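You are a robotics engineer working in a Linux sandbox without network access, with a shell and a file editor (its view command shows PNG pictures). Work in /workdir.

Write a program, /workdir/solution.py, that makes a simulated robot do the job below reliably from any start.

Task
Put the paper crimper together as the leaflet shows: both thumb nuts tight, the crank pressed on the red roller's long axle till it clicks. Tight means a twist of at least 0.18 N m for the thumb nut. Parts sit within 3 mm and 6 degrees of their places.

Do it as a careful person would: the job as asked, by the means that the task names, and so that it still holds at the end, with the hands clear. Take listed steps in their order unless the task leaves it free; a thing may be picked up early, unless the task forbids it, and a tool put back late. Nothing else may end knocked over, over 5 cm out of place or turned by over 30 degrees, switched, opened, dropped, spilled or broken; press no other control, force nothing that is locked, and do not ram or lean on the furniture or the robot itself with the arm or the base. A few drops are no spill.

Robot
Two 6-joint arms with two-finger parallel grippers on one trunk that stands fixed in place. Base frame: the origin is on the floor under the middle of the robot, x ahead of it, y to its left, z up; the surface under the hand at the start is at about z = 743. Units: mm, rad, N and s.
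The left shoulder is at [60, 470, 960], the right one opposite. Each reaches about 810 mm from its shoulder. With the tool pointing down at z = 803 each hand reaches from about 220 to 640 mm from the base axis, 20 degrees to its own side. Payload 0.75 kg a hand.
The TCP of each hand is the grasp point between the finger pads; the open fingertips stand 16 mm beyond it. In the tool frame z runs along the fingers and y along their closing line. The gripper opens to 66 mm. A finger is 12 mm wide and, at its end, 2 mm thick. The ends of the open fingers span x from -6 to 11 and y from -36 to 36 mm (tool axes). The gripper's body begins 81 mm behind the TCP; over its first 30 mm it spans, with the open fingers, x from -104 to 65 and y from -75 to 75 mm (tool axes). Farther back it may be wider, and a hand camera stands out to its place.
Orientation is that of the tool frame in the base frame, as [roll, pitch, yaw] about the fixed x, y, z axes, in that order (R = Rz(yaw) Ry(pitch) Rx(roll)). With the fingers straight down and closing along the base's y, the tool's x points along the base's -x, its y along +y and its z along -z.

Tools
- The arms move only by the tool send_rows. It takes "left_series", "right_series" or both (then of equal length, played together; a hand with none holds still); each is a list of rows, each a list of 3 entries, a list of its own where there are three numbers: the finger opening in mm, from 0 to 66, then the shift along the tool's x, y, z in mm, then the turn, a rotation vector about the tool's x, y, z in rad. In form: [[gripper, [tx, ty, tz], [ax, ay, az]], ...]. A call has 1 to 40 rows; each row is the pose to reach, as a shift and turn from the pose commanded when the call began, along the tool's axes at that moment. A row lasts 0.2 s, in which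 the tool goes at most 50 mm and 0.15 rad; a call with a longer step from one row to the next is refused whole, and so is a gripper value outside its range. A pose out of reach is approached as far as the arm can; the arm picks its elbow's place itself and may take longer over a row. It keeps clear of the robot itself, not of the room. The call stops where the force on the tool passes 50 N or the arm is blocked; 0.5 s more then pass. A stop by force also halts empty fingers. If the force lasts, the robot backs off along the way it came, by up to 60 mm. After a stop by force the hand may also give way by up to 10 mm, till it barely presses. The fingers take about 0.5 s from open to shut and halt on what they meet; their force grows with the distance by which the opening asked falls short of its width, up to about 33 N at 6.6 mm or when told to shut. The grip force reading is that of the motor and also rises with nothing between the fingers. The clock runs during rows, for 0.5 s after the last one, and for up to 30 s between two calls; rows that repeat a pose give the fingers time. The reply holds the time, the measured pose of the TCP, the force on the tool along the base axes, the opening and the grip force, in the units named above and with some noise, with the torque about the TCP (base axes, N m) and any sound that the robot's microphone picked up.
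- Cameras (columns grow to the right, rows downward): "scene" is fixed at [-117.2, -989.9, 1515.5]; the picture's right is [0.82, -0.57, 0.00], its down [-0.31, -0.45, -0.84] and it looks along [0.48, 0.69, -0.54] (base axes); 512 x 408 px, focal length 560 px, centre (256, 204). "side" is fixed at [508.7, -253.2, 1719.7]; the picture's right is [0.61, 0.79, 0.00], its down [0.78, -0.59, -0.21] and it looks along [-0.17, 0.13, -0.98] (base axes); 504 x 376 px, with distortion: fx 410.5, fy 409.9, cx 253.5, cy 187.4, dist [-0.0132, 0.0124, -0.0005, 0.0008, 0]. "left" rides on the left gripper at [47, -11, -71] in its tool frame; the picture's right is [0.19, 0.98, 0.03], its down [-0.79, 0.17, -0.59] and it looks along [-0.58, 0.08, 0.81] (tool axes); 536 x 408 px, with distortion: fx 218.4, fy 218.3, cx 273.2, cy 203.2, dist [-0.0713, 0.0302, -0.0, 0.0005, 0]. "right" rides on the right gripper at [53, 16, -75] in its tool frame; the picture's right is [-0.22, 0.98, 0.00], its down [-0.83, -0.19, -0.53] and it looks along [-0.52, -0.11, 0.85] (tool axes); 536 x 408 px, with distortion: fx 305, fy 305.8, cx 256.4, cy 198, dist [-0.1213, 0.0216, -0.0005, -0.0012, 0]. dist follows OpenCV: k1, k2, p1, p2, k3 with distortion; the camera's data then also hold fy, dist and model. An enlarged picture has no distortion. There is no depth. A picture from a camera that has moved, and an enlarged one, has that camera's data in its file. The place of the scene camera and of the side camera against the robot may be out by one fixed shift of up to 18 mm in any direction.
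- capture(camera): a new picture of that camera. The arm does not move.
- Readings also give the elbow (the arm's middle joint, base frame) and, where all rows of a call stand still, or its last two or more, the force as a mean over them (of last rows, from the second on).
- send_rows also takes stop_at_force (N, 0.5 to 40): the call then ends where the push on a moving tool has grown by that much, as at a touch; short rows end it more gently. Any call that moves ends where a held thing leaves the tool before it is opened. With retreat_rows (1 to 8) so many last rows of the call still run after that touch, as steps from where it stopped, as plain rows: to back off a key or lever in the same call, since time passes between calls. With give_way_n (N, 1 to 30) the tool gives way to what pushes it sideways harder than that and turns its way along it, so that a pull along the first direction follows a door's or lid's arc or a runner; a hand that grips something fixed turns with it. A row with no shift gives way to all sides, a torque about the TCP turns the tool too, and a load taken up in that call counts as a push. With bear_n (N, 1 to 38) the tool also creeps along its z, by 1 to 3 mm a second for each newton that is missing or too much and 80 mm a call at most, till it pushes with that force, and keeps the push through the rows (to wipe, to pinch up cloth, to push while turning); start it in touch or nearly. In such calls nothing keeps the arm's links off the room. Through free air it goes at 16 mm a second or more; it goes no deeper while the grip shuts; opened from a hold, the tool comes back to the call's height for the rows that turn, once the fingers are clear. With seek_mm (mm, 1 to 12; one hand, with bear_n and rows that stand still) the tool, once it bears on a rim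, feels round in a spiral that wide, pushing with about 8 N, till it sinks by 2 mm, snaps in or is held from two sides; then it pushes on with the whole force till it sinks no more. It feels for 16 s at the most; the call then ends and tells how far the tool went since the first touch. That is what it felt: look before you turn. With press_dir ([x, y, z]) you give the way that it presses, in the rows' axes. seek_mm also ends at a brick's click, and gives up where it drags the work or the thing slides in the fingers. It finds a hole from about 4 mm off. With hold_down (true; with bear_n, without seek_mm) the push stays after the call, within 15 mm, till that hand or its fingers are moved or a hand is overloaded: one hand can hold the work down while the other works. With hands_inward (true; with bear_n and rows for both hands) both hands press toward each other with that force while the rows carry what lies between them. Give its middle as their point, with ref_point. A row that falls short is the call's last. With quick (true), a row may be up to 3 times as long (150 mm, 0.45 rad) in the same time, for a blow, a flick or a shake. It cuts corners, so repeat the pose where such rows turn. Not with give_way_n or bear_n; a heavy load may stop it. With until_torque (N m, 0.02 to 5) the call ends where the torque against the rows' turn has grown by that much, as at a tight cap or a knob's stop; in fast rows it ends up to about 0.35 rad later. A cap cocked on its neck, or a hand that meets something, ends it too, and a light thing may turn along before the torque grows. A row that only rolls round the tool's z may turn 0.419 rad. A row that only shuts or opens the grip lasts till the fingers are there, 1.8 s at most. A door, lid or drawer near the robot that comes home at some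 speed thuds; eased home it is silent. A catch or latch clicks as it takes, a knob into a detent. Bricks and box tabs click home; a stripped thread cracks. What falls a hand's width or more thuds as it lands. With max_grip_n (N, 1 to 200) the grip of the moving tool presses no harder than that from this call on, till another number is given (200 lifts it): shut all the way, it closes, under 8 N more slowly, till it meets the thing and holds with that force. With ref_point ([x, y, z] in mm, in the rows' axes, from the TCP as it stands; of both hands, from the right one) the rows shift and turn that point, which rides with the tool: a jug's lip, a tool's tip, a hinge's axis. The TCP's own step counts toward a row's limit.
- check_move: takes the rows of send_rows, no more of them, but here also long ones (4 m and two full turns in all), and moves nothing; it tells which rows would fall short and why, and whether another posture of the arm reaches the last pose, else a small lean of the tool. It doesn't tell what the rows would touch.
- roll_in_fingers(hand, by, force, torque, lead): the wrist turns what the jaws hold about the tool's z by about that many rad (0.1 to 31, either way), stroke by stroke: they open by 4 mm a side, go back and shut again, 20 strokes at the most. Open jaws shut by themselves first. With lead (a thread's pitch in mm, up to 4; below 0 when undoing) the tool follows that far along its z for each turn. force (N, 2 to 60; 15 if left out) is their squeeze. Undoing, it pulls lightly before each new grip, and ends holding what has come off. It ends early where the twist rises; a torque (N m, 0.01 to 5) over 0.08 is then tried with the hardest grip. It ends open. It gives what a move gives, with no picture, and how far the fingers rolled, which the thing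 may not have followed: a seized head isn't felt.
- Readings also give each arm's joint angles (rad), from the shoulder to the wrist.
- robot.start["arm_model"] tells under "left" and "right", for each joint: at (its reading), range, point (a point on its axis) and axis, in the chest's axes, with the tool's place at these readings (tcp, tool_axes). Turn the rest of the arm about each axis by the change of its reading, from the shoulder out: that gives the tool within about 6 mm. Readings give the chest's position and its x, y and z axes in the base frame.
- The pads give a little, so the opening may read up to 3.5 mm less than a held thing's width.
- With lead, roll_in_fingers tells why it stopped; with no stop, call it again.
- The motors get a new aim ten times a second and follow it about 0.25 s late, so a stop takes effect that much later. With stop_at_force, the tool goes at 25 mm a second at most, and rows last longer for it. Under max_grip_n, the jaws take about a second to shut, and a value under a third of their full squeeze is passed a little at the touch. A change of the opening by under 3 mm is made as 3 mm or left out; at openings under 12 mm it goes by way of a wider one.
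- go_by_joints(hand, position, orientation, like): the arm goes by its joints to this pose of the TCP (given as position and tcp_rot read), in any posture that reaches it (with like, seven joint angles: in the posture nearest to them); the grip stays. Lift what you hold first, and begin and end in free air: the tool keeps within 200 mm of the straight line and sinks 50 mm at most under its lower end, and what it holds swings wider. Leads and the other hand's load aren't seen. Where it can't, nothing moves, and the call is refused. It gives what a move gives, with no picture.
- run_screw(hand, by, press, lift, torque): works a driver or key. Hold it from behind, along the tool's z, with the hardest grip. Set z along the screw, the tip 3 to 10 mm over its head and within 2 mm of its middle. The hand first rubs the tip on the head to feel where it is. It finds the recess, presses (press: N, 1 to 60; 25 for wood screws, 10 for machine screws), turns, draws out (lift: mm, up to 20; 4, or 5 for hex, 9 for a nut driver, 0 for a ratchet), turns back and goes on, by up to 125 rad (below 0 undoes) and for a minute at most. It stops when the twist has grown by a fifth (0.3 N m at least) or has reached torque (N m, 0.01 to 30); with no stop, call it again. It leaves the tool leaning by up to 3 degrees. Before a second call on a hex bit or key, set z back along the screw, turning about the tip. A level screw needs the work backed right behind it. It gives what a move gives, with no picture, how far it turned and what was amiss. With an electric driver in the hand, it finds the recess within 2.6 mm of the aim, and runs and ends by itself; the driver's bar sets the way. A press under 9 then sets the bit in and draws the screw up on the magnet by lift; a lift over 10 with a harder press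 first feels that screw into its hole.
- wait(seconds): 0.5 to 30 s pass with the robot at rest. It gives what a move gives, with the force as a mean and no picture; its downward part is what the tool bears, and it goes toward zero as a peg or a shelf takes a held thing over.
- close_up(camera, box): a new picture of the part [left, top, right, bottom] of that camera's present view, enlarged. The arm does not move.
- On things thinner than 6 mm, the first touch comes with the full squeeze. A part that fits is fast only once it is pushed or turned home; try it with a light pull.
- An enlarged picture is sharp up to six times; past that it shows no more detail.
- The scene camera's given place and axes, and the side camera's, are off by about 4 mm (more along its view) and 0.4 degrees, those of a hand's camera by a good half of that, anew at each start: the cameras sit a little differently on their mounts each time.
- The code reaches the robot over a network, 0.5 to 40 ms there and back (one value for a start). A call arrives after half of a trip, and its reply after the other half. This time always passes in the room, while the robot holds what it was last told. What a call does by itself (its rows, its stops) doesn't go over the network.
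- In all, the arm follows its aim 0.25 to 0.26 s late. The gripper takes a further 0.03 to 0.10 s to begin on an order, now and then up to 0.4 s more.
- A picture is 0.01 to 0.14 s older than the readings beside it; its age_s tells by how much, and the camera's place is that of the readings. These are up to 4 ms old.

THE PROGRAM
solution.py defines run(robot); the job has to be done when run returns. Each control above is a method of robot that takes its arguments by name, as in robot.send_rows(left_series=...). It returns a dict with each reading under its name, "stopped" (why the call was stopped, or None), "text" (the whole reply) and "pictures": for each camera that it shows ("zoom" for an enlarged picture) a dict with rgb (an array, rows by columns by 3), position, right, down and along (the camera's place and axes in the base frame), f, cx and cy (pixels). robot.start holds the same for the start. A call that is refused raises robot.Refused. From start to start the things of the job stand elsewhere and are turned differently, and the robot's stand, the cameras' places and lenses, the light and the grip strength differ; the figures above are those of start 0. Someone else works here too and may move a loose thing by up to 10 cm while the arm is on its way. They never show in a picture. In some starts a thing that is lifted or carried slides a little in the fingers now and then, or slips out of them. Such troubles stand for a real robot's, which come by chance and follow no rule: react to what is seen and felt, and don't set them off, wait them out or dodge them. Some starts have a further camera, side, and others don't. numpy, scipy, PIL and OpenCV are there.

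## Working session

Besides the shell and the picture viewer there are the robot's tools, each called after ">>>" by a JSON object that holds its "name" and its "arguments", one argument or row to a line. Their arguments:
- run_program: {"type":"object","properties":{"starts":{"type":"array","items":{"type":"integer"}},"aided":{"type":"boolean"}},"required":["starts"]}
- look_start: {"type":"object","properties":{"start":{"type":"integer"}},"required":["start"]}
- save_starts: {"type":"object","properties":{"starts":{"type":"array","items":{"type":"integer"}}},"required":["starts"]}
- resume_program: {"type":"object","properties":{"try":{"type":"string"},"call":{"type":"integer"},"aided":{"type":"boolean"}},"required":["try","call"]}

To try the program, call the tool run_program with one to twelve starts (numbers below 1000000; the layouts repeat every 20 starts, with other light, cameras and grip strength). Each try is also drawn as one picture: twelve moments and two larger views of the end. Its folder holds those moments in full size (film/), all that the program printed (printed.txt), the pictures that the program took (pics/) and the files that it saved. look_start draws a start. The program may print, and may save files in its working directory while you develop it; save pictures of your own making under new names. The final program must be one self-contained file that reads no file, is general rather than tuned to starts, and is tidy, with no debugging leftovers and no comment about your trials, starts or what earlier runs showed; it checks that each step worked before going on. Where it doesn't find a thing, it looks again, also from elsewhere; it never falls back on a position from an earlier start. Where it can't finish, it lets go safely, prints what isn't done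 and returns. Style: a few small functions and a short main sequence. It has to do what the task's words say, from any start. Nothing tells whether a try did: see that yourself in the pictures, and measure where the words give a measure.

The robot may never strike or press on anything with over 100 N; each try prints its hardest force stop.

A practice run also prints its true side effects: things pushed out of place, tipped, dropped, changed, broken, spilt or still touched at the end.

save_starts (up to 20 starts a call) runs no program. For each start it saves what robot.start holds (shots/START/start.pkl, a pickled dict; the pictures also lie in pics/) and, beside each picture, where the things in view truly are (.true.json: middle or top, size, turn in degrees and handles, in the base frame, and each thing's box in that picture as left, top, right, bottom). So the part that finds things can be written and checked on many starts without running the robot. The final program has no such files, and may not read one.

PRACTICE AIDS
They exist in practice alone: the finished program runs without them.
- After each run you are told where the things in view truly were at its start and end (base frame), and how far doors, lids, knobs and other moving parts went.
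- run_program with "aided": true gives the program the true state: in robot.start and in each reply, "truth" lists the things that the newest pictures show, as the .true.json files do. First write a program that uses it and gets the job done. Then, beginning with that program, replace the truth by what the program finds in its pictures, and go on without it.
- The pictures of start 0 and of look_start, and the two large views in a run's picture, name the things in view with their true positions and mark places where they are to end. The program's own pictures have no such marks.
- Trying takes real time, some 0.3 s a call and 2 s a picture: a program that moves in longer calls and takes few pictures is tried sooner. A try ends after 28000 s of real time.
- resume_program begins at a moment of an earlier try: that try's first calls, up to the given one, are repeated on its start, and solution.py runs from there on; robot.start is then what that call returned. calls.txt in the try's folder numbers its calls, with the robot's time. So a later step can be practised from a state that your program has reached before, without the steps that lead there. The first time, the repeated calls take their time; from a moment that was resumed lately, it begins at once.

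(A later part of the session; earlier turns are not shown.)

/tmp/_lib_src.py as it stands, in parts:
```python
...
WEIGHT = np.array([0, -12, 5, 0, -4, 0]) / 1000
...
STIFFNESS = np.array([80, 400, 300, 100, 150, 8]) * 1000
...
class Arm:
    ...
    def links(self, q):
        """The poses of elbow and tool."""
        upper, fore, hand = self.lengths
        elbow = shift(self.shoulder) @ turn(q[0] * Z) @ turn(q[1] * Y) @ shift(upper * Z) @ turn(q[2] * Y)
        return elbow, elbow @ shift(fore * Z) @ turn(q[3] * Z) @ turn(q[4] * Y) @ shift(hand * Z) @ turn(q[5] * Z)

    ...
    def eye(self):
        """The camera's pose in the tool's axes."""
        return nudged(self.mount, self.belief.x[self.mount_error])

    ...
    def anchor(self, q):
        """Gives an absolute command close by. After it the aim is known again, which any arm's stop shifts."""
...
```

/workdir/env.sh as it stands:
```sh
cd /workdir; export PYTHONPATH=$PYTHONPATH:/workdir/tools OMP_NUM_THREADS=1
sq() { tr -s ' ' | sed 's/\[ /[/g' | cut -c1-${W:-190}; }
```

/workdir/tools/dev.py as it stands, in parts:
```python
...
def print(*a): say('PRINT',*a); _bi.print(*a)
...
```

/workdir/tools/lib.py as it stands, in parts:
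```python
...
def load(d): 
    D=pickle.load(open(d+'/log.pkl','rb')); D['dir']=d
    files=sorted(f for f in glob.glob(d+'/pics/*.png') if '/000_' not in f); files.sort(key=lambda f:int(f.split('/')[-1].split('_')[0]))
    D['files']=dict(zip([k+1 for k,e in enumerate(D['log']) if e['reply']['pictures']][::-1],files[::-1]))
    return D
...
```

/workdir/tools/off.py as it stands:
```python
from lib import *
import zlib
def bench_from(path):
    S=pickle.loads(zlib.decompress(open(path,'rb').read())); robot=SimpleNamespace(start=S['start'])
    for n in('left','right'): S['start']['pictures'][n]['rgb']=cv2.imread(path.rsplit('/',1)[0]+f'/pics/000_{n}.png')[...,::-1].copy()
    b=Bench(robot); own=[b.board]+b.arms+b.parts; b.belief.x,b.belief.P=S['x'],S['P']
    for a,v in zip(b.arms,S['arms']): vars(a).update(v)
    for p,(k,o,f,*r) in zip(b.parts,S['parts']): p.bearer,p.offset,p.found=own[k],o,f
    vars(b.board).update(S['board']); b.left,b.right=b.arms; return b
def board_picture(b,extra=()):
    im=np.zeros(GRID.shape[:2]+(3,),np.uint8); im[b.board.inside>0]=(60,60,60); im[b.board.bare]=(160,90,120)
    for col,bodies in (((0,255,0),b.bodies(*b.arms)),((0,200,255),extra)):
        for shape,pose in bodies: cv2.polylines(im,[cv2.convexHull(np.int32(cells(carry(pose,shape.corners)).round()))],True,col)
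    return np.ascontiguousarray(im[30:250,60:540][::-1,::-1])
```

```bash
. /workdir/env.sh; cd /workdir; cat src/f_parts.py | sed -n 1,146p; cat exp/t41.py
```

```text
# ------------------------------------------------------------------------------------------------------- parts


@dataclass(eq=False)
class Kind:
    """What is known about a sort of part, at the kit's nominal size."""
    shape: Shape
    paint: int                  # It is spotted by a patch of this paint,
    patch: float                # of this radius,
    heart: tuple = (0, 0, 0)    # about this point.
    faces: tuple = (Z,)         # It lies with one of these directions up,
    yaws: tuple = (0,)          # and looks different at each of these yaws.
    spin: int = None            # It is round about this axis.
    trust: float = 0.3          # Its model's edges count this much,
    proof: float = 0.56         # and to know it, this share of them has to be met.
    holds: tuple = ()           # It is gripped at a point, along a closing line, over a width, at a toll,
    depth: float = 6            # with the fingertips this far past the point.
    seats: tuple = ()           # It belongs at one of these poses in the frame,
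    way: tuple = (0, 0, 1)      # comes in from this side
    entry: float = 0            # and first meets the frame this far from its seat,
    ends: tuple = (0,)          # at these places along its x.
    leans: tuple = ((0,), (0,))  # There the hand has room with these slopes along the frame's x and y.


def turned(pose, axis, count):
    return [pose @ turn(angle * axis) for angle in around(count)]


def round_holds(places, width, count, most):
    """Holds on a cylinder about x, with closing lines up to most steps off the level."""
    return [((x, 0, 0), turn(2 * np.pi * k / count * X)[:3, 1], width, abs(x - places[0]) / 10)
            for x in places for k in range(-most, most + 1)]


BOTH_ENDS = (-UPRIGHT_X, UPRIGHT_X)
ROUGH = 4.0  # The toll of a hold that serves to carry a part but not to fit it.
FRAME = Kind(frame_shape(), TEAL, 45, (0, 0, 30), yaws=around(24), trust=1,
             holds=[((0, -34.4, 62), Y, 31.3, 0)] + [((x, 0, 66), Y, 36.6, 5) for x in BOTH_ENDS])
RED_ROLLER = Kind(roller_shape(RED, 94), RED, 18, yaws=around(24), spin=0, trust=0.15,
                  holds=round_holds((0, -12, 12), 30, 30, 3), depth=5, seats=turned(shift(RED_Z * Z), X, 30),
                  entry=POST_TOP + 4 - RED_Z, ends=BOTH_ENDS, leans=((-0.2, 0, 0.2), (0.45,)))
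YELLOW_ROLLER = Kind(roller_shape(YELLOW, 74.6), YELLOW, 18, yaws=around(12, np.pi), spin=0, trust=0.15,
                     holds=round_holds((0,), 30, 30, 3), depth=7,
                     seats=[T for end in turned(shift(YELLOW_Z * Z), Z, 2) for T in turned(end, X, 30)],
                     entry=POST_TOP + 4 - YELLOW_Z, ends=BOTH_ENDS, leans=((-0.36, 0, 0.36), (-0.2, 0.2)))
BLOCK = Kind(block_shape(), BRASS, 11, faces=(Z, X, Y, -Z, -X, -Y), yaws=around(16), trust=0.7, proof=0.64,
             holds=[((0, 0, 8), X, 18.5, 0), ((0, 0, 0), Z, 24.4, 0), ((6, 0, 3), Y, 17.7, ROUGH), ((-6, 0, 3), Y, 17.7, ROUGH),
                    ((0, 0, 3), unit(Y + X), 25, 1.5 * ROUGH), ((0, 0, 3), unit(Y - X), 25, 1.5 * ROUGH)],
             seats=turned(shift(UPRIGHT_X, 0, POST_TOP - 12.15), Z, 2), entry=24.4, leans=((0,), (-0.5, 0, 0.5)))
BRIDGE = Kind(bridge_shape(), TEAL, 25, yaws=around(16, np.pi), proof=0.64,
              holds=[((x, 0, z), turn(tilt * X + yaw * Z)[:3, 1], 40 + 18 * abs(yaw), np.abs([x, z, tilt, yaw]) @ (0.05, 0.4, 14, 10))
                     for x in (0, -14, 14) for z in (0, 3.5) for tilt in (0, -0.13, 0.13) for yaw in (0, -0.45, 0.45)], depth=7,
              seats=turned(shift((POST_TOP + 4.1) * Z), Z, 2), entry=STUD_TOP - POST_TOP, ends=BOTH_ENDS, leans=((-0.5, 0, 0.5), (0,)))
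NUT = Kind(nut_shape(), BLACK, 13, faces=(Z, -Z, X), yaws=around(8), spin=2,
           holds=[((0, 0, z), turn(angle * Z)[:3, 0], 26, toll) for z, toll in ((2, 0), (-1.5, 2)) for angle in around(6, np.pi)],
           seats=turned(shift(UPRIGHT_X, STUD_Y, BRIDGE_TOP + THREAD + 7), Z, 12), entry=STUD_TOP - BRIDGE_TOP - THREAD)
CRANK = Kind(crank_shape(), ORANGE, 11, (26, 34, 0), (Z, -Z), around(16), trust=0.2,
             holds=round_holds((-4.5,), 18, 24, 2) + [((22, 34, 0), Y, 18, ROUGH), ((0, 0, 0), X, 20.3, 1.5 * ROUGH)], depth=4.5,
             seats=turned(shift(88, 0, RED_Z), X, 24), way=(1, 0, 0), entry=16.5, leans=((0.58,), (-0.3, 0, 0.3)))


class Part:
    """A piece of the kit. Its pose is estimated against what bears it: the board, a hand or the frame."""

    def __init__(self, belief, board, name, kind):
        self.belief, self.name, self.kind, self.shape = belief, name, kind, kind.shape
        self.error = belief.add(np.zeros(6))
        self.found, self.bearer, self.offset = False, board, np.eye(4)
        self.setbacks = 0  # So often no way to its seat was found.

    def pose(self):
        return self.bearer.pose() @ nudged(self.offset, self.belief.x[self.error])

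    def assume(self, bearer, pose, spread):
        self.found, self.bearer, self.offset = True, bearer, inv(bearer.pose()) @ pose
        self.belief.fade(self.error, 0, spread)

    def loosen(self, spread):
        self.belief.P[self.error, self.error] += spread

    def pass_to(self, bearer, spread):
        offset = inv(bearer.pose()) @ self.pose()
        self.belief.replace(self.error, lambda: gap(offset, inv(bearer.pose()) @ self.pose()))
        self.bearer, self.offset = bearer, offset
        self.loosen(spread)


# ------------------------------------------------------------------------------------------------------- board

CELL = 2.5
GRID = np.moveaxis(np.mgrid[100:850:CELL, -750:750:CELL, 0:1], 0, -1)[:, :, 0]
STAND = Shape([box(BLACK, (-100, 172), (-650, 650), (600, 835))], 30)
TABLE = Shape([box(BLACK, (0, 1000), (-900, 900), (-100, 0))], 300)
LEAFLET = Shape([(WHITE, np.array([(x + 0.65 * z, y, z) for x in (0, 100) for y in (-48, 48) for z in (-115, 115)]))], 15)
STRIPS = np.arange(-336, 337, 96)


def cells(points):
    """The column and row of the grid under each point."""
    return ((points - GRID[0, 0]) / CELL)[..., 1::-1]


def lookup(chart, points):
    column, row = np.moveaxis(cells(points).round().astype(int), -1, 0)
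    return chart[np.clip(row, 0, len(chart) - 1), np.clip(column, 0, len(chart.T) - 1)]


class Board:
    """The purple board: its height, its outline and where it is bare. The leaflet leans somewhere behind its far edge."""

    def __init__(self, belief):
        self.belief, self.height = belief, belief.add((8,))
        self.bare, self.table = np.zeros((2, *GRID.shape[:2]), bool)
        self.inside = np.zeros(GRID.shape[:2])
        self.snags = np.zeros((0, 3))  # Here fingertips have come down on something.
        self.feet = np.array([shift(460, y, 0) for y in STRIPS])

    def pose(self):
        return shift(0, 0, 750 + self.belief.x[self.height])

    def walls(self):
        return [(STAND, np.eye(4))] + [(LEAFLET, pose) for pose in self.pose() @ self.feet @ shift(104, 0, 160)]

    def note(self, above, visible):
        """Takes in a picture that is laid out on the grid."""
        r, g, b = np.moveaxis(above.logs, 2, 0)
        self.bare |= ndimage.binary_erosion(visible & (b - g > 0.16) & (b - r > 0) & (r - g > -0.25 * (b - g)))
        self.table |= ndimage.binary_erosion(visible & (r - b > 0.16))
        patches, count = ndimage.label(ndimage.binary_dilation(ndimage.binary_opening(self.bare, iterations=3), iterations=2))
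        if count:
            largest = patches == np.bincount(patches[patches > 0]).argmax()
            corners = cv2.boxPoints(cv2.minAreaRect(np.float32(GRID[largest][:, :2]))).astype(float)
            yaw = (heading(corners[1] - corners[0]) + np.pi / 4) % (np.pi / 2) - np.pi / 4
            middle = shift(corners.mean(0), 0) @ turn(yaw * Z)
            half = abs(carry(inv(middle), np.r_[corners[0], 0]))
            self.inside = (half - abs(carry(inv(middle), GRID)))[..., :2].min(-1)
            if half[0] > 140 and half[1] > 250:
                self.bound_leaflet(middle @ shift(half[0] * X))

    def bound_leaflet(self, edge):
        """In each strip behind the far edge, takes the leaflet to stand from where no table has been seen."""
        table = ndimage.binary_closing(self.table | (self.inside > 0), iterations=8)
        strip = np.moveaxis(np.mgrid[35:200:10, -70:71:10, 0:1], 0, -1)
        for foot, y in zip(self.feet, STRIPS):
            clear = lookup(table, carry(edge @ shift(y * Y), strip)).all((1, 2))
            foot[:] = edge @ shift(20 + 10 * np.cumprod(clear).sum(), y, 0)
import sys,re; sys.path+=['/workdir/tools']
from off import *
for a in sys.argv[1:]:
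    r,s,c0,c1=map(int,a.split(':')); d=f'/workdir/runs/{r:03d}_start{s}'
    b=bench_from(sorted(glob.glob(f'/workdir/runs/*_start{s}/snap_at_crank.pkl'))[-1])
    D=pickle.load(open(d+'/log.pkl','rb')); print(a)
    for c in range(c0,c1+1):
        e=D['log'][c-1]; m=e.get('move')
        if not m or m['parts']['crank'][1]!=m['arm']: continue
        F=m['parts']['frame'][0]; G=inv(F)@m['parts']['crank'][0]
        print(' ',c,(G[:3,3]-b.scale()*np.array([88,0,RED_Z])).round(1),'axis',G[1:3,0].round(2),'F',(np.array(e['reply'][m['arm']+'_force'])@F[:3,:3]).round(),'w',e['reply'][m['arm']+'_gripper_width'],e['reply'][m['arm']+'_grip_force'])
```

```bash
. /workdir/env.sh; cd /workdir; tools/ev 40 278 | cut -c1-220
```

```text
[86] SLIDE [469 -30] -88 to [400 -212] 120 19
[111] TEXT  7 (right hand): the arm was blocked*
[113] PRINT Trouble: the right arm stopped:  7 (right hand): the arm was blocked; the commanded pose is now the measured one
[123] SLIDE [395 -176] -166 to [400 -212] 120 6
[145] SLID [399 -213] 120
[155] PLAN red roller left [438.3 214.8 768.8] lean [-24.3 -5.4] [-20 14.8] place [450 -50]
[178] PLAN red roller right [448.7 -50.8 768.9] lean [5.9 -10.3] [0 23.2] seat [401 -213]
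[231] PLAN yellow roller left [529 196.4 769.1] lean [-22.4 1.6] [-19.5 11.1] place [425 -75]
[253] PLAN yellow roller right [425.5 -75.8 768.8] lean [0 0] [0 -0] seat [401 -212]
[304] PLAN first block left [569.5 -6.4 765] lean [-32.2 17.4] [0 36.6] place [375 -75]
[334] PLAN first block right [375.5 -74.1 765.2] lean [-0.1 9.9] [0 -9.9] seat [434 -268]
[385] PLAN second block left [613.4 23.3 764.8] rough lean [-30.6 20.3] [9.5 35.4] place [375 -75]
[410] PLAN second block right [374.6 -74.3 764.8] lean [0 0] [0 0] seat [368 -155]
[455] PLAN bridge right [532 -291.9 763.3] lean [-0.2 -0.6] [0 -0] seat [402 -211]
[505] PLAN first nut right [325.5 -110.7 759.9] lean [-0.6 9.9] [0 -9.9] seat [445 -262]
[631] PLAN second nut right [377.9 -19.1 760.5] lean [0 -0] [0 0] seat [362 -167]
[790] PLAN crank left [623.4 168.8 762.4] lean [-8.6 12] [-12.8 -7.4] place [538 288]
[813] PLAN crank left [537.1 287.5 762.2] lean [-14.3 24.7] [28.5 -0] seat [358 -141]
[846] TEXT left hand out of reach, approached as far as the arm can: row 2 (row 2: joint 2 at its end (1 is at the shoulder); short by 0.0 mm and 0.0 rad)|the left tool went s
```

```bash
. /workdir/env.sh; cd /workdir; python exp/t41.py 40:273:868:877 40:273:939:966 40:273:1025:1052; W=230 tools/lg 40 278 86 124;  W=330 tools/lg 40 278 830 870
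```

```text
40:273:868:877
  869 [24.5 -0.1  1. ] axis [ 0. -0.] F [10. -3.  0.] w 16.6 33.5
  870 [21.4  0.2 -0.6] axis [ 0. -0.] F [11. -2.  1.] w 16.6 32.8
  871 [16.3  0.2  0.6] axis [-0. -0.] F [11. -3.  0.] w 16.6 32.7
  872 [12.6  0.1 -0.7] axis [-0. -0.] F [11. -3.  1.] w 16.6 32.7
  874 [-5.7  1.8 -2.4] axis [-0.    0.08] F [47. -7.  4.] w 16.3 33.2
40:273:939:966
  940 [26.  -0.6  0.2] axis [ 0.01 -0.  ] F [ 9. -2.  1.] w 16.6 32.7
  941 [21.8  0.4 -1.1] axis [ 0. -0.] F [11. -2.  1.] w 16.6 32.6
  942 [20.6  0.2 -0.5] axis [ 0. -0.] F [10. -2.  0.] w 16.6 33.1
  943 [16.  -0.1  0.9] axis [ 0. -0.] F [12. -3.  1.] w 16.6 33.0
  944 [15.8  0.1  0.8] axis [0.   0.01] F [20. -3.  6.] w 16.6 32.7
  948 [-2.9  1.2 -2. ] axis [0.   0.07] F [10. -2. -1.] w 16.3 32.5
  952 [ 0.6  0.8 -0.3] axis [-0.    0.01] F [26. -3.  2.] w 16.3 33.1
  955 [ 0.7  1.2 -0.4] axis [0.   0.02] F [30. -3.  5.] w 16.3 32.7
  958 [ 0.9  0.6 -0.3] axis [0.   0.02] F [34. -2.  5.] w 16.3 33.2
  961 [ 0.6  0.6 -0.2] axis [0.   0.03] F [46. -3.  2.] w 16.3 33.1
  966 [ 1.8  0.4 -0.3] axis [0.01 0.03] F [ 7. -1.  1.] w 16.6 33.0
40:273:1025:1052
  1026 [25.  -0.4 -0.3] axis [0.   0.01] F [ 7. -2.  1.] w 16.6 33.3
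  1027 [20.9  0.3 -0.5] axis [0. 0.] F [11. -3.  1.] w 16.6 33.6
  1028 [16.8 -0.4  0.8] axis [0. 0.] F [11. -2.  1.] w 16.6 33.0
  1029 [15.5 -0.4  0.5] axis [0.   0.01] F [23. -4.  7.] w 16.6 32.9
  1033 [-2.7  0.7  0.5] axis [-0.    0.04] F [-4.  1.  0.] w 15.4 33.5
  1037 [6.1 0.9 0.9] axis [0.02 0.03] F [12.  1.  1.] w 15.4 33.1
  1040 [6.  0.5 0.8] axis [0.02 0.03] F [20. -0. -0.] w 15.4 33.1
  1043 [6.  0.4 0.7] axis [0.02 0.03] F [22. -1.  1.] w 15.4 32.9
  1046 [5.8 0.6 0.8] axis [0.02 0.03] F [30. -2.  2.] w 15.4 33.0
  1049 [6.  0.8 0.7] axis [0.02 0.03] F [31. -1.  0.] w 15.4 33.0
  1051 [ 6.6 -0.1 -0.9] axis [0.02 0.02] F [23. -6.  5.] w 15.4 33.0
[86] examine crank [625. 212. 760.] 0.76 0.97
[86] saw crank met 0.76 shown 0.97 chi 0 off [-0. 0. -0. 0.1 0.3 0.]
[86] SNAP at_redroller 86
[86] SLIDE [469. -30.] -88 to [400. -212.] 120 19
[90] saw frame met 0.82 shown 0.92 chi 4 off [-0.5 0.1 -0.7 0.1 0. -0.2]
[91] glide [0.9 -0.9 -3.4 -0.1 0.3 -0.1] [1. -0. 3.]
[92] saw frame met 0.78 shown 0.70 chi 17 off [0.2 -0.1 -0.8 0.2 0.2 -0.]
[93] glide [-0.1 -0.3 -1.3 -0.3 -0.1 -0.1] [-6. -6. 1.]
[94] glide [0. 0.4 -0.6 -0. 0.1 -0.] [0. 0. 3.]
[95] glide [-0.1 -0.3 -0.7 -0. 0. -0.] [1. 2. 3.]
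[96] grip 30.7
[97] glide [-0.9 -0.9 -2.6 -0.4 0.1 0.3] [-5. -3. -8.]
[98] glide [2.4 -2. -3.2 -0. -0.1 1.4] [-3. -5. 0.]
[99] glide [-5.3 2.3 -4.1 -0.4 -0. 1.1] [8. 10. -6.]
[100] glide [-8.7 5.9 -4.6 0.1 0.7 0.4] [9. 13. -7.]
[101] glide [-0.5 0.3 -5.1 -0.3 0.6 -0.3] [8. 13. -10.]
[102] glide [-0.6 -2.2 -5.5 -0.5 0.6 -0.6] [9. 10. -10.]
[103] glide [1.2 -3.3 -5.7 -0.4 0.5 -0.7] [9. 11. -12.]
[104] glide [2.4 -4.9 -5.8 -0.7 0.5 -0.9] [11. 12. -15.]
[105] glide [-1.7 -1.4 -6.2 -0.6 0.4 0.1] [14. 15. -16.]
[106] glide [-0.2 -0.8 -6.1 -0.6 0.6 0.6] [15. 17. -18.]
[107] glide [-3.3 1.6 -6.2 -0.5 0.5 0.6] [15. 20. -21.]
[108] glide [-1. -2.4 -6.6 -0.4 0.2 -0.7] [19. 20. -22.]
[109] glide [-2.3 -2. -6.2 -0.5 0.9 -0.7] [14. 14. -27.]
[110] glide [0.8 -0.8 -8.2 -1. 0.2 2.1] [22. 24. -27.]
[111] TEXT stopped in row 7 (right hand): the arm was blocked*
[112] anchor [3.6 4.3 23.7 2.4 -1.8 -1.1] [5. 5. -14.]
[113] anchor [0. -0.3 0. -0. -0. -0.] [1. 0. 2.]
[113] PRINT Trouble: the right arm stopped: stopped in row 7 (right hand): the arm was blocked; the commanded pose is now the measured one
[114] anchor [2. 2.6 22.8 2.3 -1.6 -1.3] [5. 5. -14.]
[115] grip 28.6
[117] anchor [0. 0. 0. 0. 0. 0.] [1. 1. 1.]
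[122] saw frame met 0.75 shown 1.00 chi 1 off [-2.8 1.6 0.3 0.2 0.1 -0.1]
[123] rate frame [80 38]
[123] SLIDE [395. -176.] -166 to [400. -212.] 120 6
[830] saw crank met 0.72 shown 0.74 chi 4 off [1.5 1.8 0.8 0.5 -1.1 1.1]
[834] saw frame met 0.88 shown 0.20 chi 3 off [0.5 -0.6 -0.1 0. 0. 0.1]
[835] glide [0.1 -1.1 -1. -0.1 -0. 0.] [0. -0. 3.]
[836] glide [0.1 0.1 2.9 0. -0.1 0.] [0. -2. 12.]
[837] press [-0.2 -0.5 0.1 0.1 -0.1 -0.] [7. -2. 23.]
[838] saw frame met 0.83 shown 0.20 chi 0 off [0.7 -0.2 0. 0.1 -0.1 0.1]
[839] saw crank met 0.71 shown 0.77 chi 1 off [0.5 0. 0.4 0.4 0.8 -0.2]
[840] glide [-0.2 -0.1 -0.5 -0. -0.1 0.2] [-5. 10. 2.]
[841] glide [-0.7 1. -1.3 -0. -0.1 0.2] [-5. 11. 1.]
[842] glide [0.5 -0.7 0.5 0.2 -0. -0.2] [-5. 11. 1.]
[843] glide [-0.2 0.5 0.1 -0.3 -0. -0.] [-5. 11. 0.]
[844] glide [-0.1 0.3 -0.7 -0.1 0. 0.] [-6. 11. 1.]
[845] press [-0.1 -0. -0. 0. 0. 0.] [11. -2. 25.]
[846] TEXT left hand out of reach, approached as far as the arm can: row 2 (row 2: joint 2 at its end (1 is at the shoulder); short by 0.0 mm and 0.0 rad)|the left tool went since the first touch: [0.8, -7.1, 16.1]|heard: snap|stopped in row 2 (left hand): the force on the tool passed its limit at 50 N (the re
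[847] anchor [-0.3 -0.1 -0. -0.2 -0. 0.1] [4. -8. 4.]
[848] anchor [0. -0.1 0. 0. 0. -0.1] [-1. -1. -1.]
[849] saw frame met 0.79 shown 0.28 chi 7 off [-6. 1.4 -0.4 0.3 0. -0.5]
[851] glide [-0.2 -1.1 -1.6 -0.2 0.3 0.2] [8. -15. -2.]
[852] glide [0. 0.7 -4.4 0.1 0.2 0.1] [8. -17. -2.]
[853] glide [0.9 0.4 -0.2 0. -0. -0.1] [7. -14. -1.]
[854] anchor [0. 0. 0. 0. 0. 0.] [-1. -1. -2.]
[855] grip 0.0
[856] glide [-0.6 -0.5 0.6 0.1 -0.2 -0.2] [1. 1. -5.]
[862] MISSED None crank by right ['0.41/1.00', '0.41/1.00', '0.18/1.00']
[863] saw frame met 0.76 shown 0.55 chi 4 off [-0.4 -0.1 -0.3 0.3 -0.3 -0.]
[864] rate crank [38 36 36 32 30 40 33 37 33 30 29 26 26 23 27 26 30 38 32 78 29 34 31 31 38 36 36 32 30 40 33 37 33 30 29 26 26 23 27 26 30 38 32 78 29 34 31 31 38 36 36 32 30 40 33 37 33 30 29 26 26 23 27 26 30 38
 32 78 29 34 31 31]
[865] saw crank met 0.77 shown 1.00 chi 0 off [0.5 -0.6 -0. -0.6 0.2 0.8]
[865] SITS crank True let go at [-1.4 -14.2 7.2 75.1 -2.9 -1.7] seen [0.3 -0.4 -0.1 -0. 0.2 0.5]
[867] cpu 138.61
```

```bash
. /workdir/env.sh; cd /workdir; cat > exp/t60.py <<'E'
import sys; sys.path+=['/workdir/tools']
from off import *
np.set_printoptions(suppress=True,linewidth=200,precision=3)
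for a in sys.argv[1:]:
    r,s,c0,c1=map(int,a.split(':')); d=f'/workdir/runs/{r:03d}_start{s}'
    D=pickle.load(open(d+'/log.pkl','rb')); print(a)
    for c in range(c0,c1+1):
        e=D['log'][c-1]; m=e.get('move')
        if not m: continue
        if c==c0: print(m.keys())
        A=m['arm']; R=e['reply']
        print(' ',c,np.array(R[A+'_position']),np.array(R[A+'_joint angles']),R[A+'_force'],R[A+'_moment'],R[A+'_gripper_width'], (np.array(m['aim'])-m['q']).round(3) if 'aim' in m else '')
E
python exp/t60.py 40:278:96:117 40:273:98:120; ls runs/040_start278/film; grep -n "^11[0-9]" runs/040_start278/calls.txt | head
```

```text
40:278:96:117
dict_keys(['arm', 'a0', 'q0', 'aims', 'q', 'tool', 'lead', 'parts'])
  96 [432.6 -44.4 822.7] [ 0.813  0.852  0.     1.033  0.119  1.185 -0.874] [1.9, 3.1, 6.1] [-0.24, 0.37, 0.06] 30.7 
  97 [431.8 -45.  822.8] [ 0.813  0.853  0.     1.028  0.119  1.194 -0.876] [-4.7, -3.4, -7.5] [0.26, -0.11, 0.03] 30.7 
  98 [430.9 -30.5 822. ] [ 0.848  0.867  0.     1.004  0.07   1.168 -0.541] [-2.8, -5.0, 0.1] [-0.25, 0.1, 0.25] 30.9 
  99 [427.2 -30.7 821.2] [ 0.869  0.852  0.     1.037  0.016  1.14  -0.234] [8.2, 10.0, -5.7] [0.06, 0.19, 0.25] 31.1 
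  100 [423.5 -39.5 820.8] [ 0.859  0.815  0.     1.107  0.033  1.107 -0.241] [8.9, 12.9, -7.1] [-0.12, 0.1, 0.15] 31.1 
  101 [418.8 -57.5 820.4] [ 0.846  0.757  0.     1.218  0.028  1.059 -0.241] [8.2, 12.6, -9.9] [0.05, 0.3, 0.11] 30.7 
  102 [418.3 -72.3 820.1] [ 0.829  0.721  0.     1.29   0.028  1.025 -0.255] [9.2, 10.4, -10.5] [0.0, 0.24, 0.01] 29.3 
  103 [407.3 -85.8 820. ] [ 0.826  0.661  0.     1.4    0.031  0.97  -0.26 ] [8.6, 11.3, -12.2] [-0.15, 0.32, 0.07] 29.1 
  104 [395.8 -99.7 820.1] [ 0.826  0.613  0.     1.494  0.026  0.934 -0.255] [10.6, 12.1, -14.8] [-0.01, 0.41, -0.03] 29.1 
  105 [ 391.5 -108.6  819.7] [ 0.819  0.583  0.     1.546  0.035  0.906 -0.286] [13.8, 14.7, -15.8] [-0.11, 0.2, 0.09] 29.1 
  106 [ 380.2 -120.3  819.9] [ 0.817  0.539  0.     1.628  0.038  0.871 -0.298] [15.1, 17.3, -18.0] [-0.14, 0.11, 0.09] 29.1 
  107 [ 376.9 -130.3  819.8] [ 0.806  0.513  0.     1.676  0.045  0.848 -0.316] [15.3, 19.7, -20.6] [-0.13, 0.14, 0.17] 29.1 
  108 [ 366.4 -146.6  819.4] [ 0.799  0.461  0.     1.772  0.042  0.798 -0.3  ] [19.2, 20.5, -22.5] [-0.12, 0.35, 0.06] 29.1 
  109 [ 371. -152.  820.] [ 0.803  0.459  0.     1.772 -0.019  0.803  0.007] [14.5, 13.9, -27.2] [0.16, 0.32, -0.02] 29.0 
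  110 [ 369.3 -158.4  818.2] [ 0.822  0.45   0.     1.796 -0.099  0.794  0.293] [21.6, 23.8, -26.6] [0.14, -0.15, 0.25] 28.8 
  113 [ 377.8 -162.8  842.6] [ 0.813  0.393  0.     1.799 -0.134  0.815  0.592] [6.7, 5.9, -13.7] [0.29, 0.17, -0.05] 28.6 
  115 [ 379.6 -160.3  864.9] [ 0.812  0.339  0.     1.805 -0.129  0.817  0.611] [4.6, 5.5, -13.8] [0.34, -0.11, 0.07] 28.6 
  116 [ 382.1 -159.1  876.6] [ 0.812  0.312  0.     1.805 -0.136  0.817  0.614] [2.0, 1.8, -2.8] [-0.12, 0.17, -0.1] 34.4 
40:273:98:120
dict_keys(['arm', 'a0', 'q0', 'aims', 'q', 'tool', 'lead', 'parts'])
  98 [455.7  25.1 813.1] [ 0.902  0.976  0.     0.852 -0.024  1.002  0.155] [1.5, 2.1, -5.2] [0.1, -0.17, 0.01] 45.1 
  99 [456.8  27.5 817.7] [ 0.902  0.974  0.     0.84  -0.021  1.004  0.155] [7.4, 10.3, -3.0] [-0.18, 0.04, 0.03] 45.1 
  100 [455.8  26.1 814.7] [ 0.904  0.974  0.     0.85  -0.021  1.     0.148] [0.6, 1.1, -0.3] [0.15, -0.01, 0.0] 45.1 
  101 [455.1  25.7 814.2] [ 0.904  0.972  0.     0.852 -0.023  1.002  0.148] [-0.2, 1.9, 3.8] [0.12, 0.19, 0.04] 30.2 
  102 [455.   25.5 814.2] [ 0.904  0.972  0.     0.853 -0.023  1.002  0.148] [10.7, 13.9, -5.2] [0.03, -0.09, 0.07] 30.2 
  103 [454.8  18.1 813.8] [ 0.867  0.955  0.     0.888  0.086  0.998 -0.099] [7.0, 11.4, -4.1] [0.1, -0.22, -0.41] 30.7 
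  104 [452.6   9.2 813.4] [ 0.859  0.911  0.     0.976  0.096  0.951 -0.183] [8.1, 15.3, -6.2] [0.03, 0.11, -0.17] 30.5 
  105 [446.8 -11.3 813.6] [ 0.845  0.836  0.     1.122  0.099  0.883 -0.215] [8.5, 15.5, -7.5] [-0.08, 0.12, 0.14] 30.2 
  106 [450.7 -37.3 813.8] [ 0.777  0.799  0.     1.194  0.223  0.895 -0.562] [7.6, 11.2, -9.4] [0.03, -0.28, -0.08] 30.2 
  107 [447.6 -46.9 814. ] [ 0.768  0.768  0.     1.253  0.232  0.871 -0.604] [8.9, 12.8, -10.7] [-0.08, 0.01, 0.08] 30.2 
  108 [438.5 -63.2 814.3] [ 0.757  0.71   0.     1.365  0.248  0.82  -0.635] [10.3, 11.1, -11.9] [-0.13, 0.11, 0.26] 30.2 
  109 [425.8 -76.5 815.2] [ 0.756  0.653  0.     1.468  0.257  0.777 -0.628] [10.0, 10.0, -13.3] [-0.17, 0.11, 0.26] 30.2 
  110 [421.5 -83.8 817.3] [ 0.745  0.627  0.     1.511  0.283  0.763 -0.665] [9.2, 10.4, -13.1] [-0.13, 0.18, 0.23] 30.2 
  111 [413.9 -88.2 817.6] [ 0.787  0.578  0.     1.604  0.152  0.656 -0.291] [9.2, 9.3, -13.5] [0.02, 0.25, 0.25] 30.5 
  112 [409.1 -94.6 819.6] [ 0.824  0.546  0.     1.653 -0.014  0.62   0.133] [9.1, 8.6, -13.3] [0.25, -0.1, 0.23] 30.2 
  113 [ 405.  -100.9  820.7] [ 0.867  0.532  0.     1.676 -0.204  0.639  0.564] [8.3, 7.9, -10.3] [0.15, -0.05, 0.32] 30.7 
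  114 [ 408.8 -105.6  824.3] [ 0.888  0.541  0.     1.649 -0.321  0.705  0.923] [-3.6, -4.0, -2.1] [0.14, -0.12, 0.38] 30.5 
  117 [ 420.8 -118.3  827.9] [ 0.876  0.559  0.     1.6   -0.374  0.798  1.251] [0.9, 1.8, -3.0] [0.14, -0.08, 0.09] 0.0 
  119 [ 421.  -119.   827.8] [ 0.876  0.559  0.     1.6   -0.374  0.799  1.286] [2.3, 4.0, -3.0] [-0.14, 0.0, -0.04] 0.0 
  120 [ 421.  -119.   827.8] [ 0.876  0.559  0.     1.6   -0.374  0.799  1.286] [1.7, 3.0, -3.0] [-0.11, 0.01, 0.03] 0.0 
00_0s.png
01_44s.png
02_93s.png
03_136s.png
04_214s.png
05_303s.png
06_476s.png
07_655s.png
08_809s.png
09_946s.png
10_1174s.png
11_1312s.png
110:110 158.6 s send_rows
111:111 160.6 s send_rows
112:112 161.4 s go_by_joints
113:113 162.1 s go_by_joints
114:114 162.9 s go_by_joints
115:115 163.8 s send_rows
116:116 164.9 s send_rows
117:117 165.6 s go_by_joints
118:118 166.5 s send_rows
119:119 169.5 s send_rows
```

```bash
. /workdir/env.sh; cd /workdir; cat > exp/t61.py <<'E'
import sys; sys.path+=['/workdir/tools']
from off import *
np.set_printoptions(suppress=True,linewidth=220,precision=1)
for r in sys.argv[1:]:
  for d in sorted(glob.glob(f'/workdir/runs/{int(r):03d}_start*/')):
    try: D=pickle.load(open(d+'log.pkl','rb'))
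    except Exception: continue
    seq=[]
    def flush():
        if len(seq)>2:
            l0=seq[0][1]['lead']; A=seq[0][1]['arm']
            dl=np.array([(m['lead']-l0)*STIFFNESS/1000 for c,m,R in seq]); z=np.array([m['tool'][2,3] for c,m,R in seq]); F=np.array([R[A+'_force'] for c,m,R in seq])
            print(d[-13:-1],seq[0][0],len(seq),'Nm',dl[abs(dl).argmax(0),range(6)],'z',(z-z[0]).min().round(),(z-z[0]).max().round(),'Fz',F[:,2].min(),'Fh',norm(F[:,:2],axis=1).max().round())
        seq.clear()
    for c,e in enumerate(D['log'],1):
        m=e.get('move')
        if not m: continue
        if 'frame' in m['parts'] and m['parts']['frame'][1]==m['arm']: seq.append((c,m,e['reply']))
        elif seq and m['arm']==seq[0][1]['arm']: flush()
E
python exp/t61.py 39 40
```

```text
039_start241 98 10 Nm [-1.  -5.5 -4.6 -0.4  0.6  0.1] z -0.0 2.0 Fz -11.2 Fh 16.0
039_start242 134 13 Nm [ 1.1 -6.3 -4.2  0.6 -0.5  0.1] z 0.0 2.0 Fz -6.8 Fh 10.0
039_start243 97 13 Nm [-1.5 -8.5 -5.6 -1.1  0.9 -0.1] z -1.0 3.0 Fz -12.6 Fh 14.0
039_start244 115 21 Nm [ 3.8 -8.  -3.2  2.3 -3.   0.7] z -1.0 9.0 Fz -13.4 Fh 25.0
039_start244 153 4 Nm [ 1.4 -2.3 -0.3  1.4 -0.2  0.4] z -0.0 1.0 Fz -8.8 Fh 12.0
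039_start244 711 18 Nm [-1.4 -9.2 -2.6 -1.4  0.8 -0.4] z 0.0 3.0 Fz -12.3 Fh 20.0
039_start245 97 8 Nm [ 1.3 -4.5  1.1  1.  -0.8 -0. ] z -0.0 1.0 Fz -5.2 Fh 16.0
039_start246 114 13 Nm [ 1.6 -6.5  1.5  0.4 -0.7  0.2] z -0.0 2.0 Fz -11.9 Fh 16.0
039_start247 89 16 Nm [ -1.2 -11.    2.7   0.5  -1.5   0.1] z -0.0 4.0 Fz -12.4 Fh 16.0
039_start248 91 13 Nm [ 0.8 -6.3 -4.1  0.8  0.8 -0.1] z -1.0 1.0 Fz -13.8 Fh 12.0
039_start249 71 13 Nm [ 2.1 -7.8 -3.   0.5 -0.7 -0.3] z -3.0 3.0 Fz -7.9 Fh 15.0
039_start251 118 6 Nm [-0.5 -2.2 -3.1 -0.5  0.9  0.2] z -0.0 2.0 Fz -9.5 Fh 15.0
039_start251 146 20 Nm [-2.6 -9.1 -2.7  1.1 -1.1 -0.3] z -2.0 6.0 Fz -7.9 Fh 20.0
039_start251 185 15 Nm [-1.5 -7.  -5.4 -1.2  0.7 -0.2] z -1.0 3.0 Fz -5.1 Fh 19.0
039_start256 121 9 Nm [-0.4 -6.8 -1.4 -0.1  0.8 -0.1] z 0.0 6.0 Fz -14.6 Fh 10.0
039_start256 147 5 Nm [-0.4 -2.3 -1.5  0.1 -0.2  0. ] z -0.0 1.0 Fz -10.1 Fh 7.0
039_start259 113 10 Nm [-1.2 -5.1 -2.6 -0.6  0.5 -0.3] z 0.0 2.0 Fz -8.5 Fh 16.0
040_start244 108 12 Nm [-1.7 -5.7 -5.1 -0.7 -0.5  0.2] z -3.0 3.0 Fz -8.5 Fh 16.0
040_start256 126 9 Nm [-0.3 -5.4 -1.5  0.3  1.2 -0.1] z -0.0 4.0 Fz -13.4 Fh 10.0
040_start256 752 13 Nm [-0.5 -8.2 -2.7  1.3 -0.3  0.2] z -1.0 3.0 Fz -13.6 Fh 12.0
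040_start260 95 26 Nm [ 0.7 -6.8 -4.2  0.4  1.   0.1] z -0.0 3.0 Fz -15.2 Fh 11.0
040_start260 242 7 Nm [-0.9 -4.  -2.8 -0.5 -1.2 -0.3] z -0.0 0.0 Fz -8.5 Fh 15.0
040_start264 83 12 Nm [-0.9 -8.9  3.1 -0.8 -1.7  0.2] z -1.0 1.0 Fz -13.2 Fh 16.0
040_start265 110 8 Nm [ 1.6 -2.9 -3.5  0.9  0.6 -0.1] z -1.0 0.0 Fz -11.7 Fh 12.0
040_start268 100 13 Nm [ 1.5 -6.2 -5.8  0.7  1.2 -0.1] z -1.0 6.0 Fz -10.1 Fh 15.0
040_start270 102 14 Nm [ 0.8 -9.1 -2.4 -0.3  0.5 -0.2] z -1.0 1.0 Fz -14.8 Fh 18.0
040_start271 85 6 Nm [-2.1 -1.5 -2.7  0.5  1.1  0.3] z -0.0 1.0 Fz -5.1 Fh 13.0
040_start271 115 11 Nm [-1.3 -8.   2.1  0.4 -1.3  0.3] z -2.0 2.0 Fz -13.2 Fh 19.0
040_start271 147 15 Nm [  0.8 -11.    2.7  -0.8   1.5   0.2] z -1.0 3.0 Fz -12.2 Fh 21.0
040_start273 69 7 Nm [ 0.5 -4.3 -4.7  0.3 -1.3  0.2] z -4.0 0.0 Fz -10.8 Fh 17.0
040_start273 102 15 Nm [-2.2 -9.  -2.2 -0.6  1.4  0.3] z -1.0 13.0 Fz -13.5 Fh 18.0
040_start273 142 9 Nm [-0.5 -4.7 -0.9  0.4  0.8  0.4] z -0.0 4.0 Fz -10.1 Fh 14.0
040_start278 97 16 Nm [ -0.9 -34.8  -1.7  -0.7   0.8   0.2] z -6.0 42.0 Fz -27.2 Fh 32.0
040_start278 132 10 Nm [-0.3 -6.8 -3.2 -0.2  0.9  0.1] z -0.0 7.0 Fz -13.7 Fh 11.0
```

```bash
. /workdir/env.sh; cd /workdir; cat > exp/t62.py <<'E'
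import sys; sys.path+=['/workdir/tools']
from off import *
np.set_printoptions(suppress=True,linewidth=220,precision=1)
for a in sys.argv[1:]:
    r,s,c0,c1=map(int,a.split(':')); d=f'/workdir/runs/{r:03d}_start{s}'
    b=bench_from(sorted(glob.glob(f'/workdir/runs/*_start{s}/snap_at_crank.pkl'))[-1])
    D=pickle.load(open(d+'/log.pkl','rb')); print(a)
    for c in range(c0,c1+1):
        e=D['log'][c-1]; m=e.get('move')
        if not m: continue
        A=m['arm']; arm=[x for x in b.arms if x.name==A][0]; q=m['q']; R=e['reply']
        if A+'_force' not in R: continue
        J=np.array([(arm.links(q+1e-4*j)[-1]-arm.links(q)[-1])[:3,3]/1e-4 for j in np.eye(6)])
        est=q+WEIGHT-J@np.array(R[A+'_force'])/STIFFNESS
        aim=m['aims'][-1]
        O='left' if A=='right' else 'right'
        print(' ',c,A,'F',R[A+'_force'],'true',(aim-q)@J,'est',(est-q)@J,'other F',R[O+'_force'])
E
python exp/t62.py 40:273:935:963 40:273:1066:1074; grep -l "anchor.*REFUSED" runs/0[2-4]*/printed.txt | wc -l; grep -c "anchor.*REFUSED" runs/0[2-4]*/printed.txt | grep -v ":0"
```

```text
40:273:935:963
  935 right F [0.4, -0.6, 2.9] true [0.9 1.9 1.9] est [-2.1  0.9  1.7] other F [-4.3, 10.2, 1.2]
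  936 right F [1.8, -1.0, 11.8] true [-0.4  1.  -1.5] est [-7.6  0.9 -5.8] other F [-4.5, 9.7, -0.2]
  937 right F [8.6, -2.9, 25.6] true [-23.    9.7 -23.6] est [-24.    8.4 -19. ] other F [-4.6, 9.0, 0.5]
  940 left F [-3.7, 8.7, 0.6] true [ 2.  -6.7 10.5] est [-1.4 -7.5 12. ] other F [8.2, -3.4, 25.9]
  941 left F [-5.4, 9.5, 1.0] true [ 4.8 -5.1 11.7] est [ 4.1 -5.2 12.5] other F [8.2, -2.7, 26.5]
  942 left F [-4.6, 8.6, 0.4] true [ 4.2 -4.4 11.8] est [ 2.6 -5.7 12.5] other F [6.8, -3.0, 26.5]
  943 left F [-5.0, 10.9, 1.3] true [ 4.  -4.5 10.4] est [-0.7 -8.  12.7] other F [6.9, -3.1, 26.0]
  944 left F [-9.7, 17.4, 5.7] true [ 5.8 -6.5 10.5] est [ 4.9 -6.4 11.5] other F [8.5, -2.7, 25.0]
  945 right F [7.3, -3.2, 28.5] true [-22.9   9.4 -23.6] est [-23.6   6.9 -20.8] other F [-4.1, 9.6, 1.2]
  948 left F [-4.4, 9.0, -0.8] true [-0.8  4.2 13. ] est [ 1.  -7.2 14.3] other F [4.0, 2.1, 0.2]
  951 right F [12.5, -5.4, 30.5] true [-29.2  18.8 -23.7] est [-34.   16.6 -23.9] other F [-3.9, 8.1, -0.9]
  952 left F [-14.0, 22.5, 1.9] true [20.8 -2.2 21.2] est [14.2 -7.  20.7] other F [11.5, -6.3, 30.9]
  954 right F [11.9, -7.3, 31.1] true [-35.3  26.5 -23.8] est [-35.4  19.9 -23.6] other F [-15.1, 23.5, 2.8]
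  955 left F [-16.4, 25.5, 4.8] true [25.7 -2.3 24.3] est [17.7 -5.  18.4] other F [11.7, -7.1, 30.6]
  957 right F [11.4, -8.6, 28.5] true [-34.9  25.6 -23.7] est [-35.2  22.8 -21. ] other F [-17.5, 26.1, 4.5]
  958 left F [-19.2, 28.5, 5.1] true [30.1 -2.1 26.6] est [23.8 -3.6 20.4] other F [11.5, -6.9, 29.4]
  960 right F [10.9, -6.8, 29.3] true [-35.3  25.8 -23.8] est [-32.9  18.1 -21.9] other F [-19.2, 29.0, 3.4]
  961 left F [-26.2, 37.9, 2.3] true [34.3 -1.5 29.1] est [36.  -5.1 32.1] other F [12.2, -6.7, 28.3]
  963 right F [9.9, -7.5, 28.9] true [-34.8  25.6 -23.6] est [-32.2  18.6 -21. ] other F [-21.1, 30.4, 2.4]
40:273:1066:1074
  1066 left F [-11.4, 16.3, 1.3] true [21.2 -3.  19.3] est [15.1 -3.4 16. ] other F [8.4, -6.4, 28.2]
  1067 right F [13.1, -6.3, 30.3] true [-35.7  25.5 -23.9] est [-35.6  18.8 -23.3] other F [-10.5, 13.7, 1.7]
  1068 left F [-13.8, 24.8, 1.6] true [24.1 -2.9 21.3] est [  7.6 -12.   20.7] other F [13.3, -6.9, 31.3]
  1070 left F [-1.3, -0.5, -0.3] true [ 4.  -6.1 17.5] est [6.9 2.  6.6] other F [13.3, -7.6, 32.2]
  1071 left F [3.5, -12.8, -3.2] true [ 1.6 -7.8 24.7] est [10.8 10.3  2.7] other F [12.2, -7.0, 32.3]
  1073 right F [-2.3, -0.2, 1.9] true [3.1 1.2 8.9] est [ 2.5 -2.6  3.4] other F [4.1, -12.3, -3.0]
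  1074 right F [0.6, 0.9, -4.0] true [ 4.4  0.9 19.1] est [ 1.2 -0.5  6.9] other F [3.4, -12.3, -3.4]
0
```

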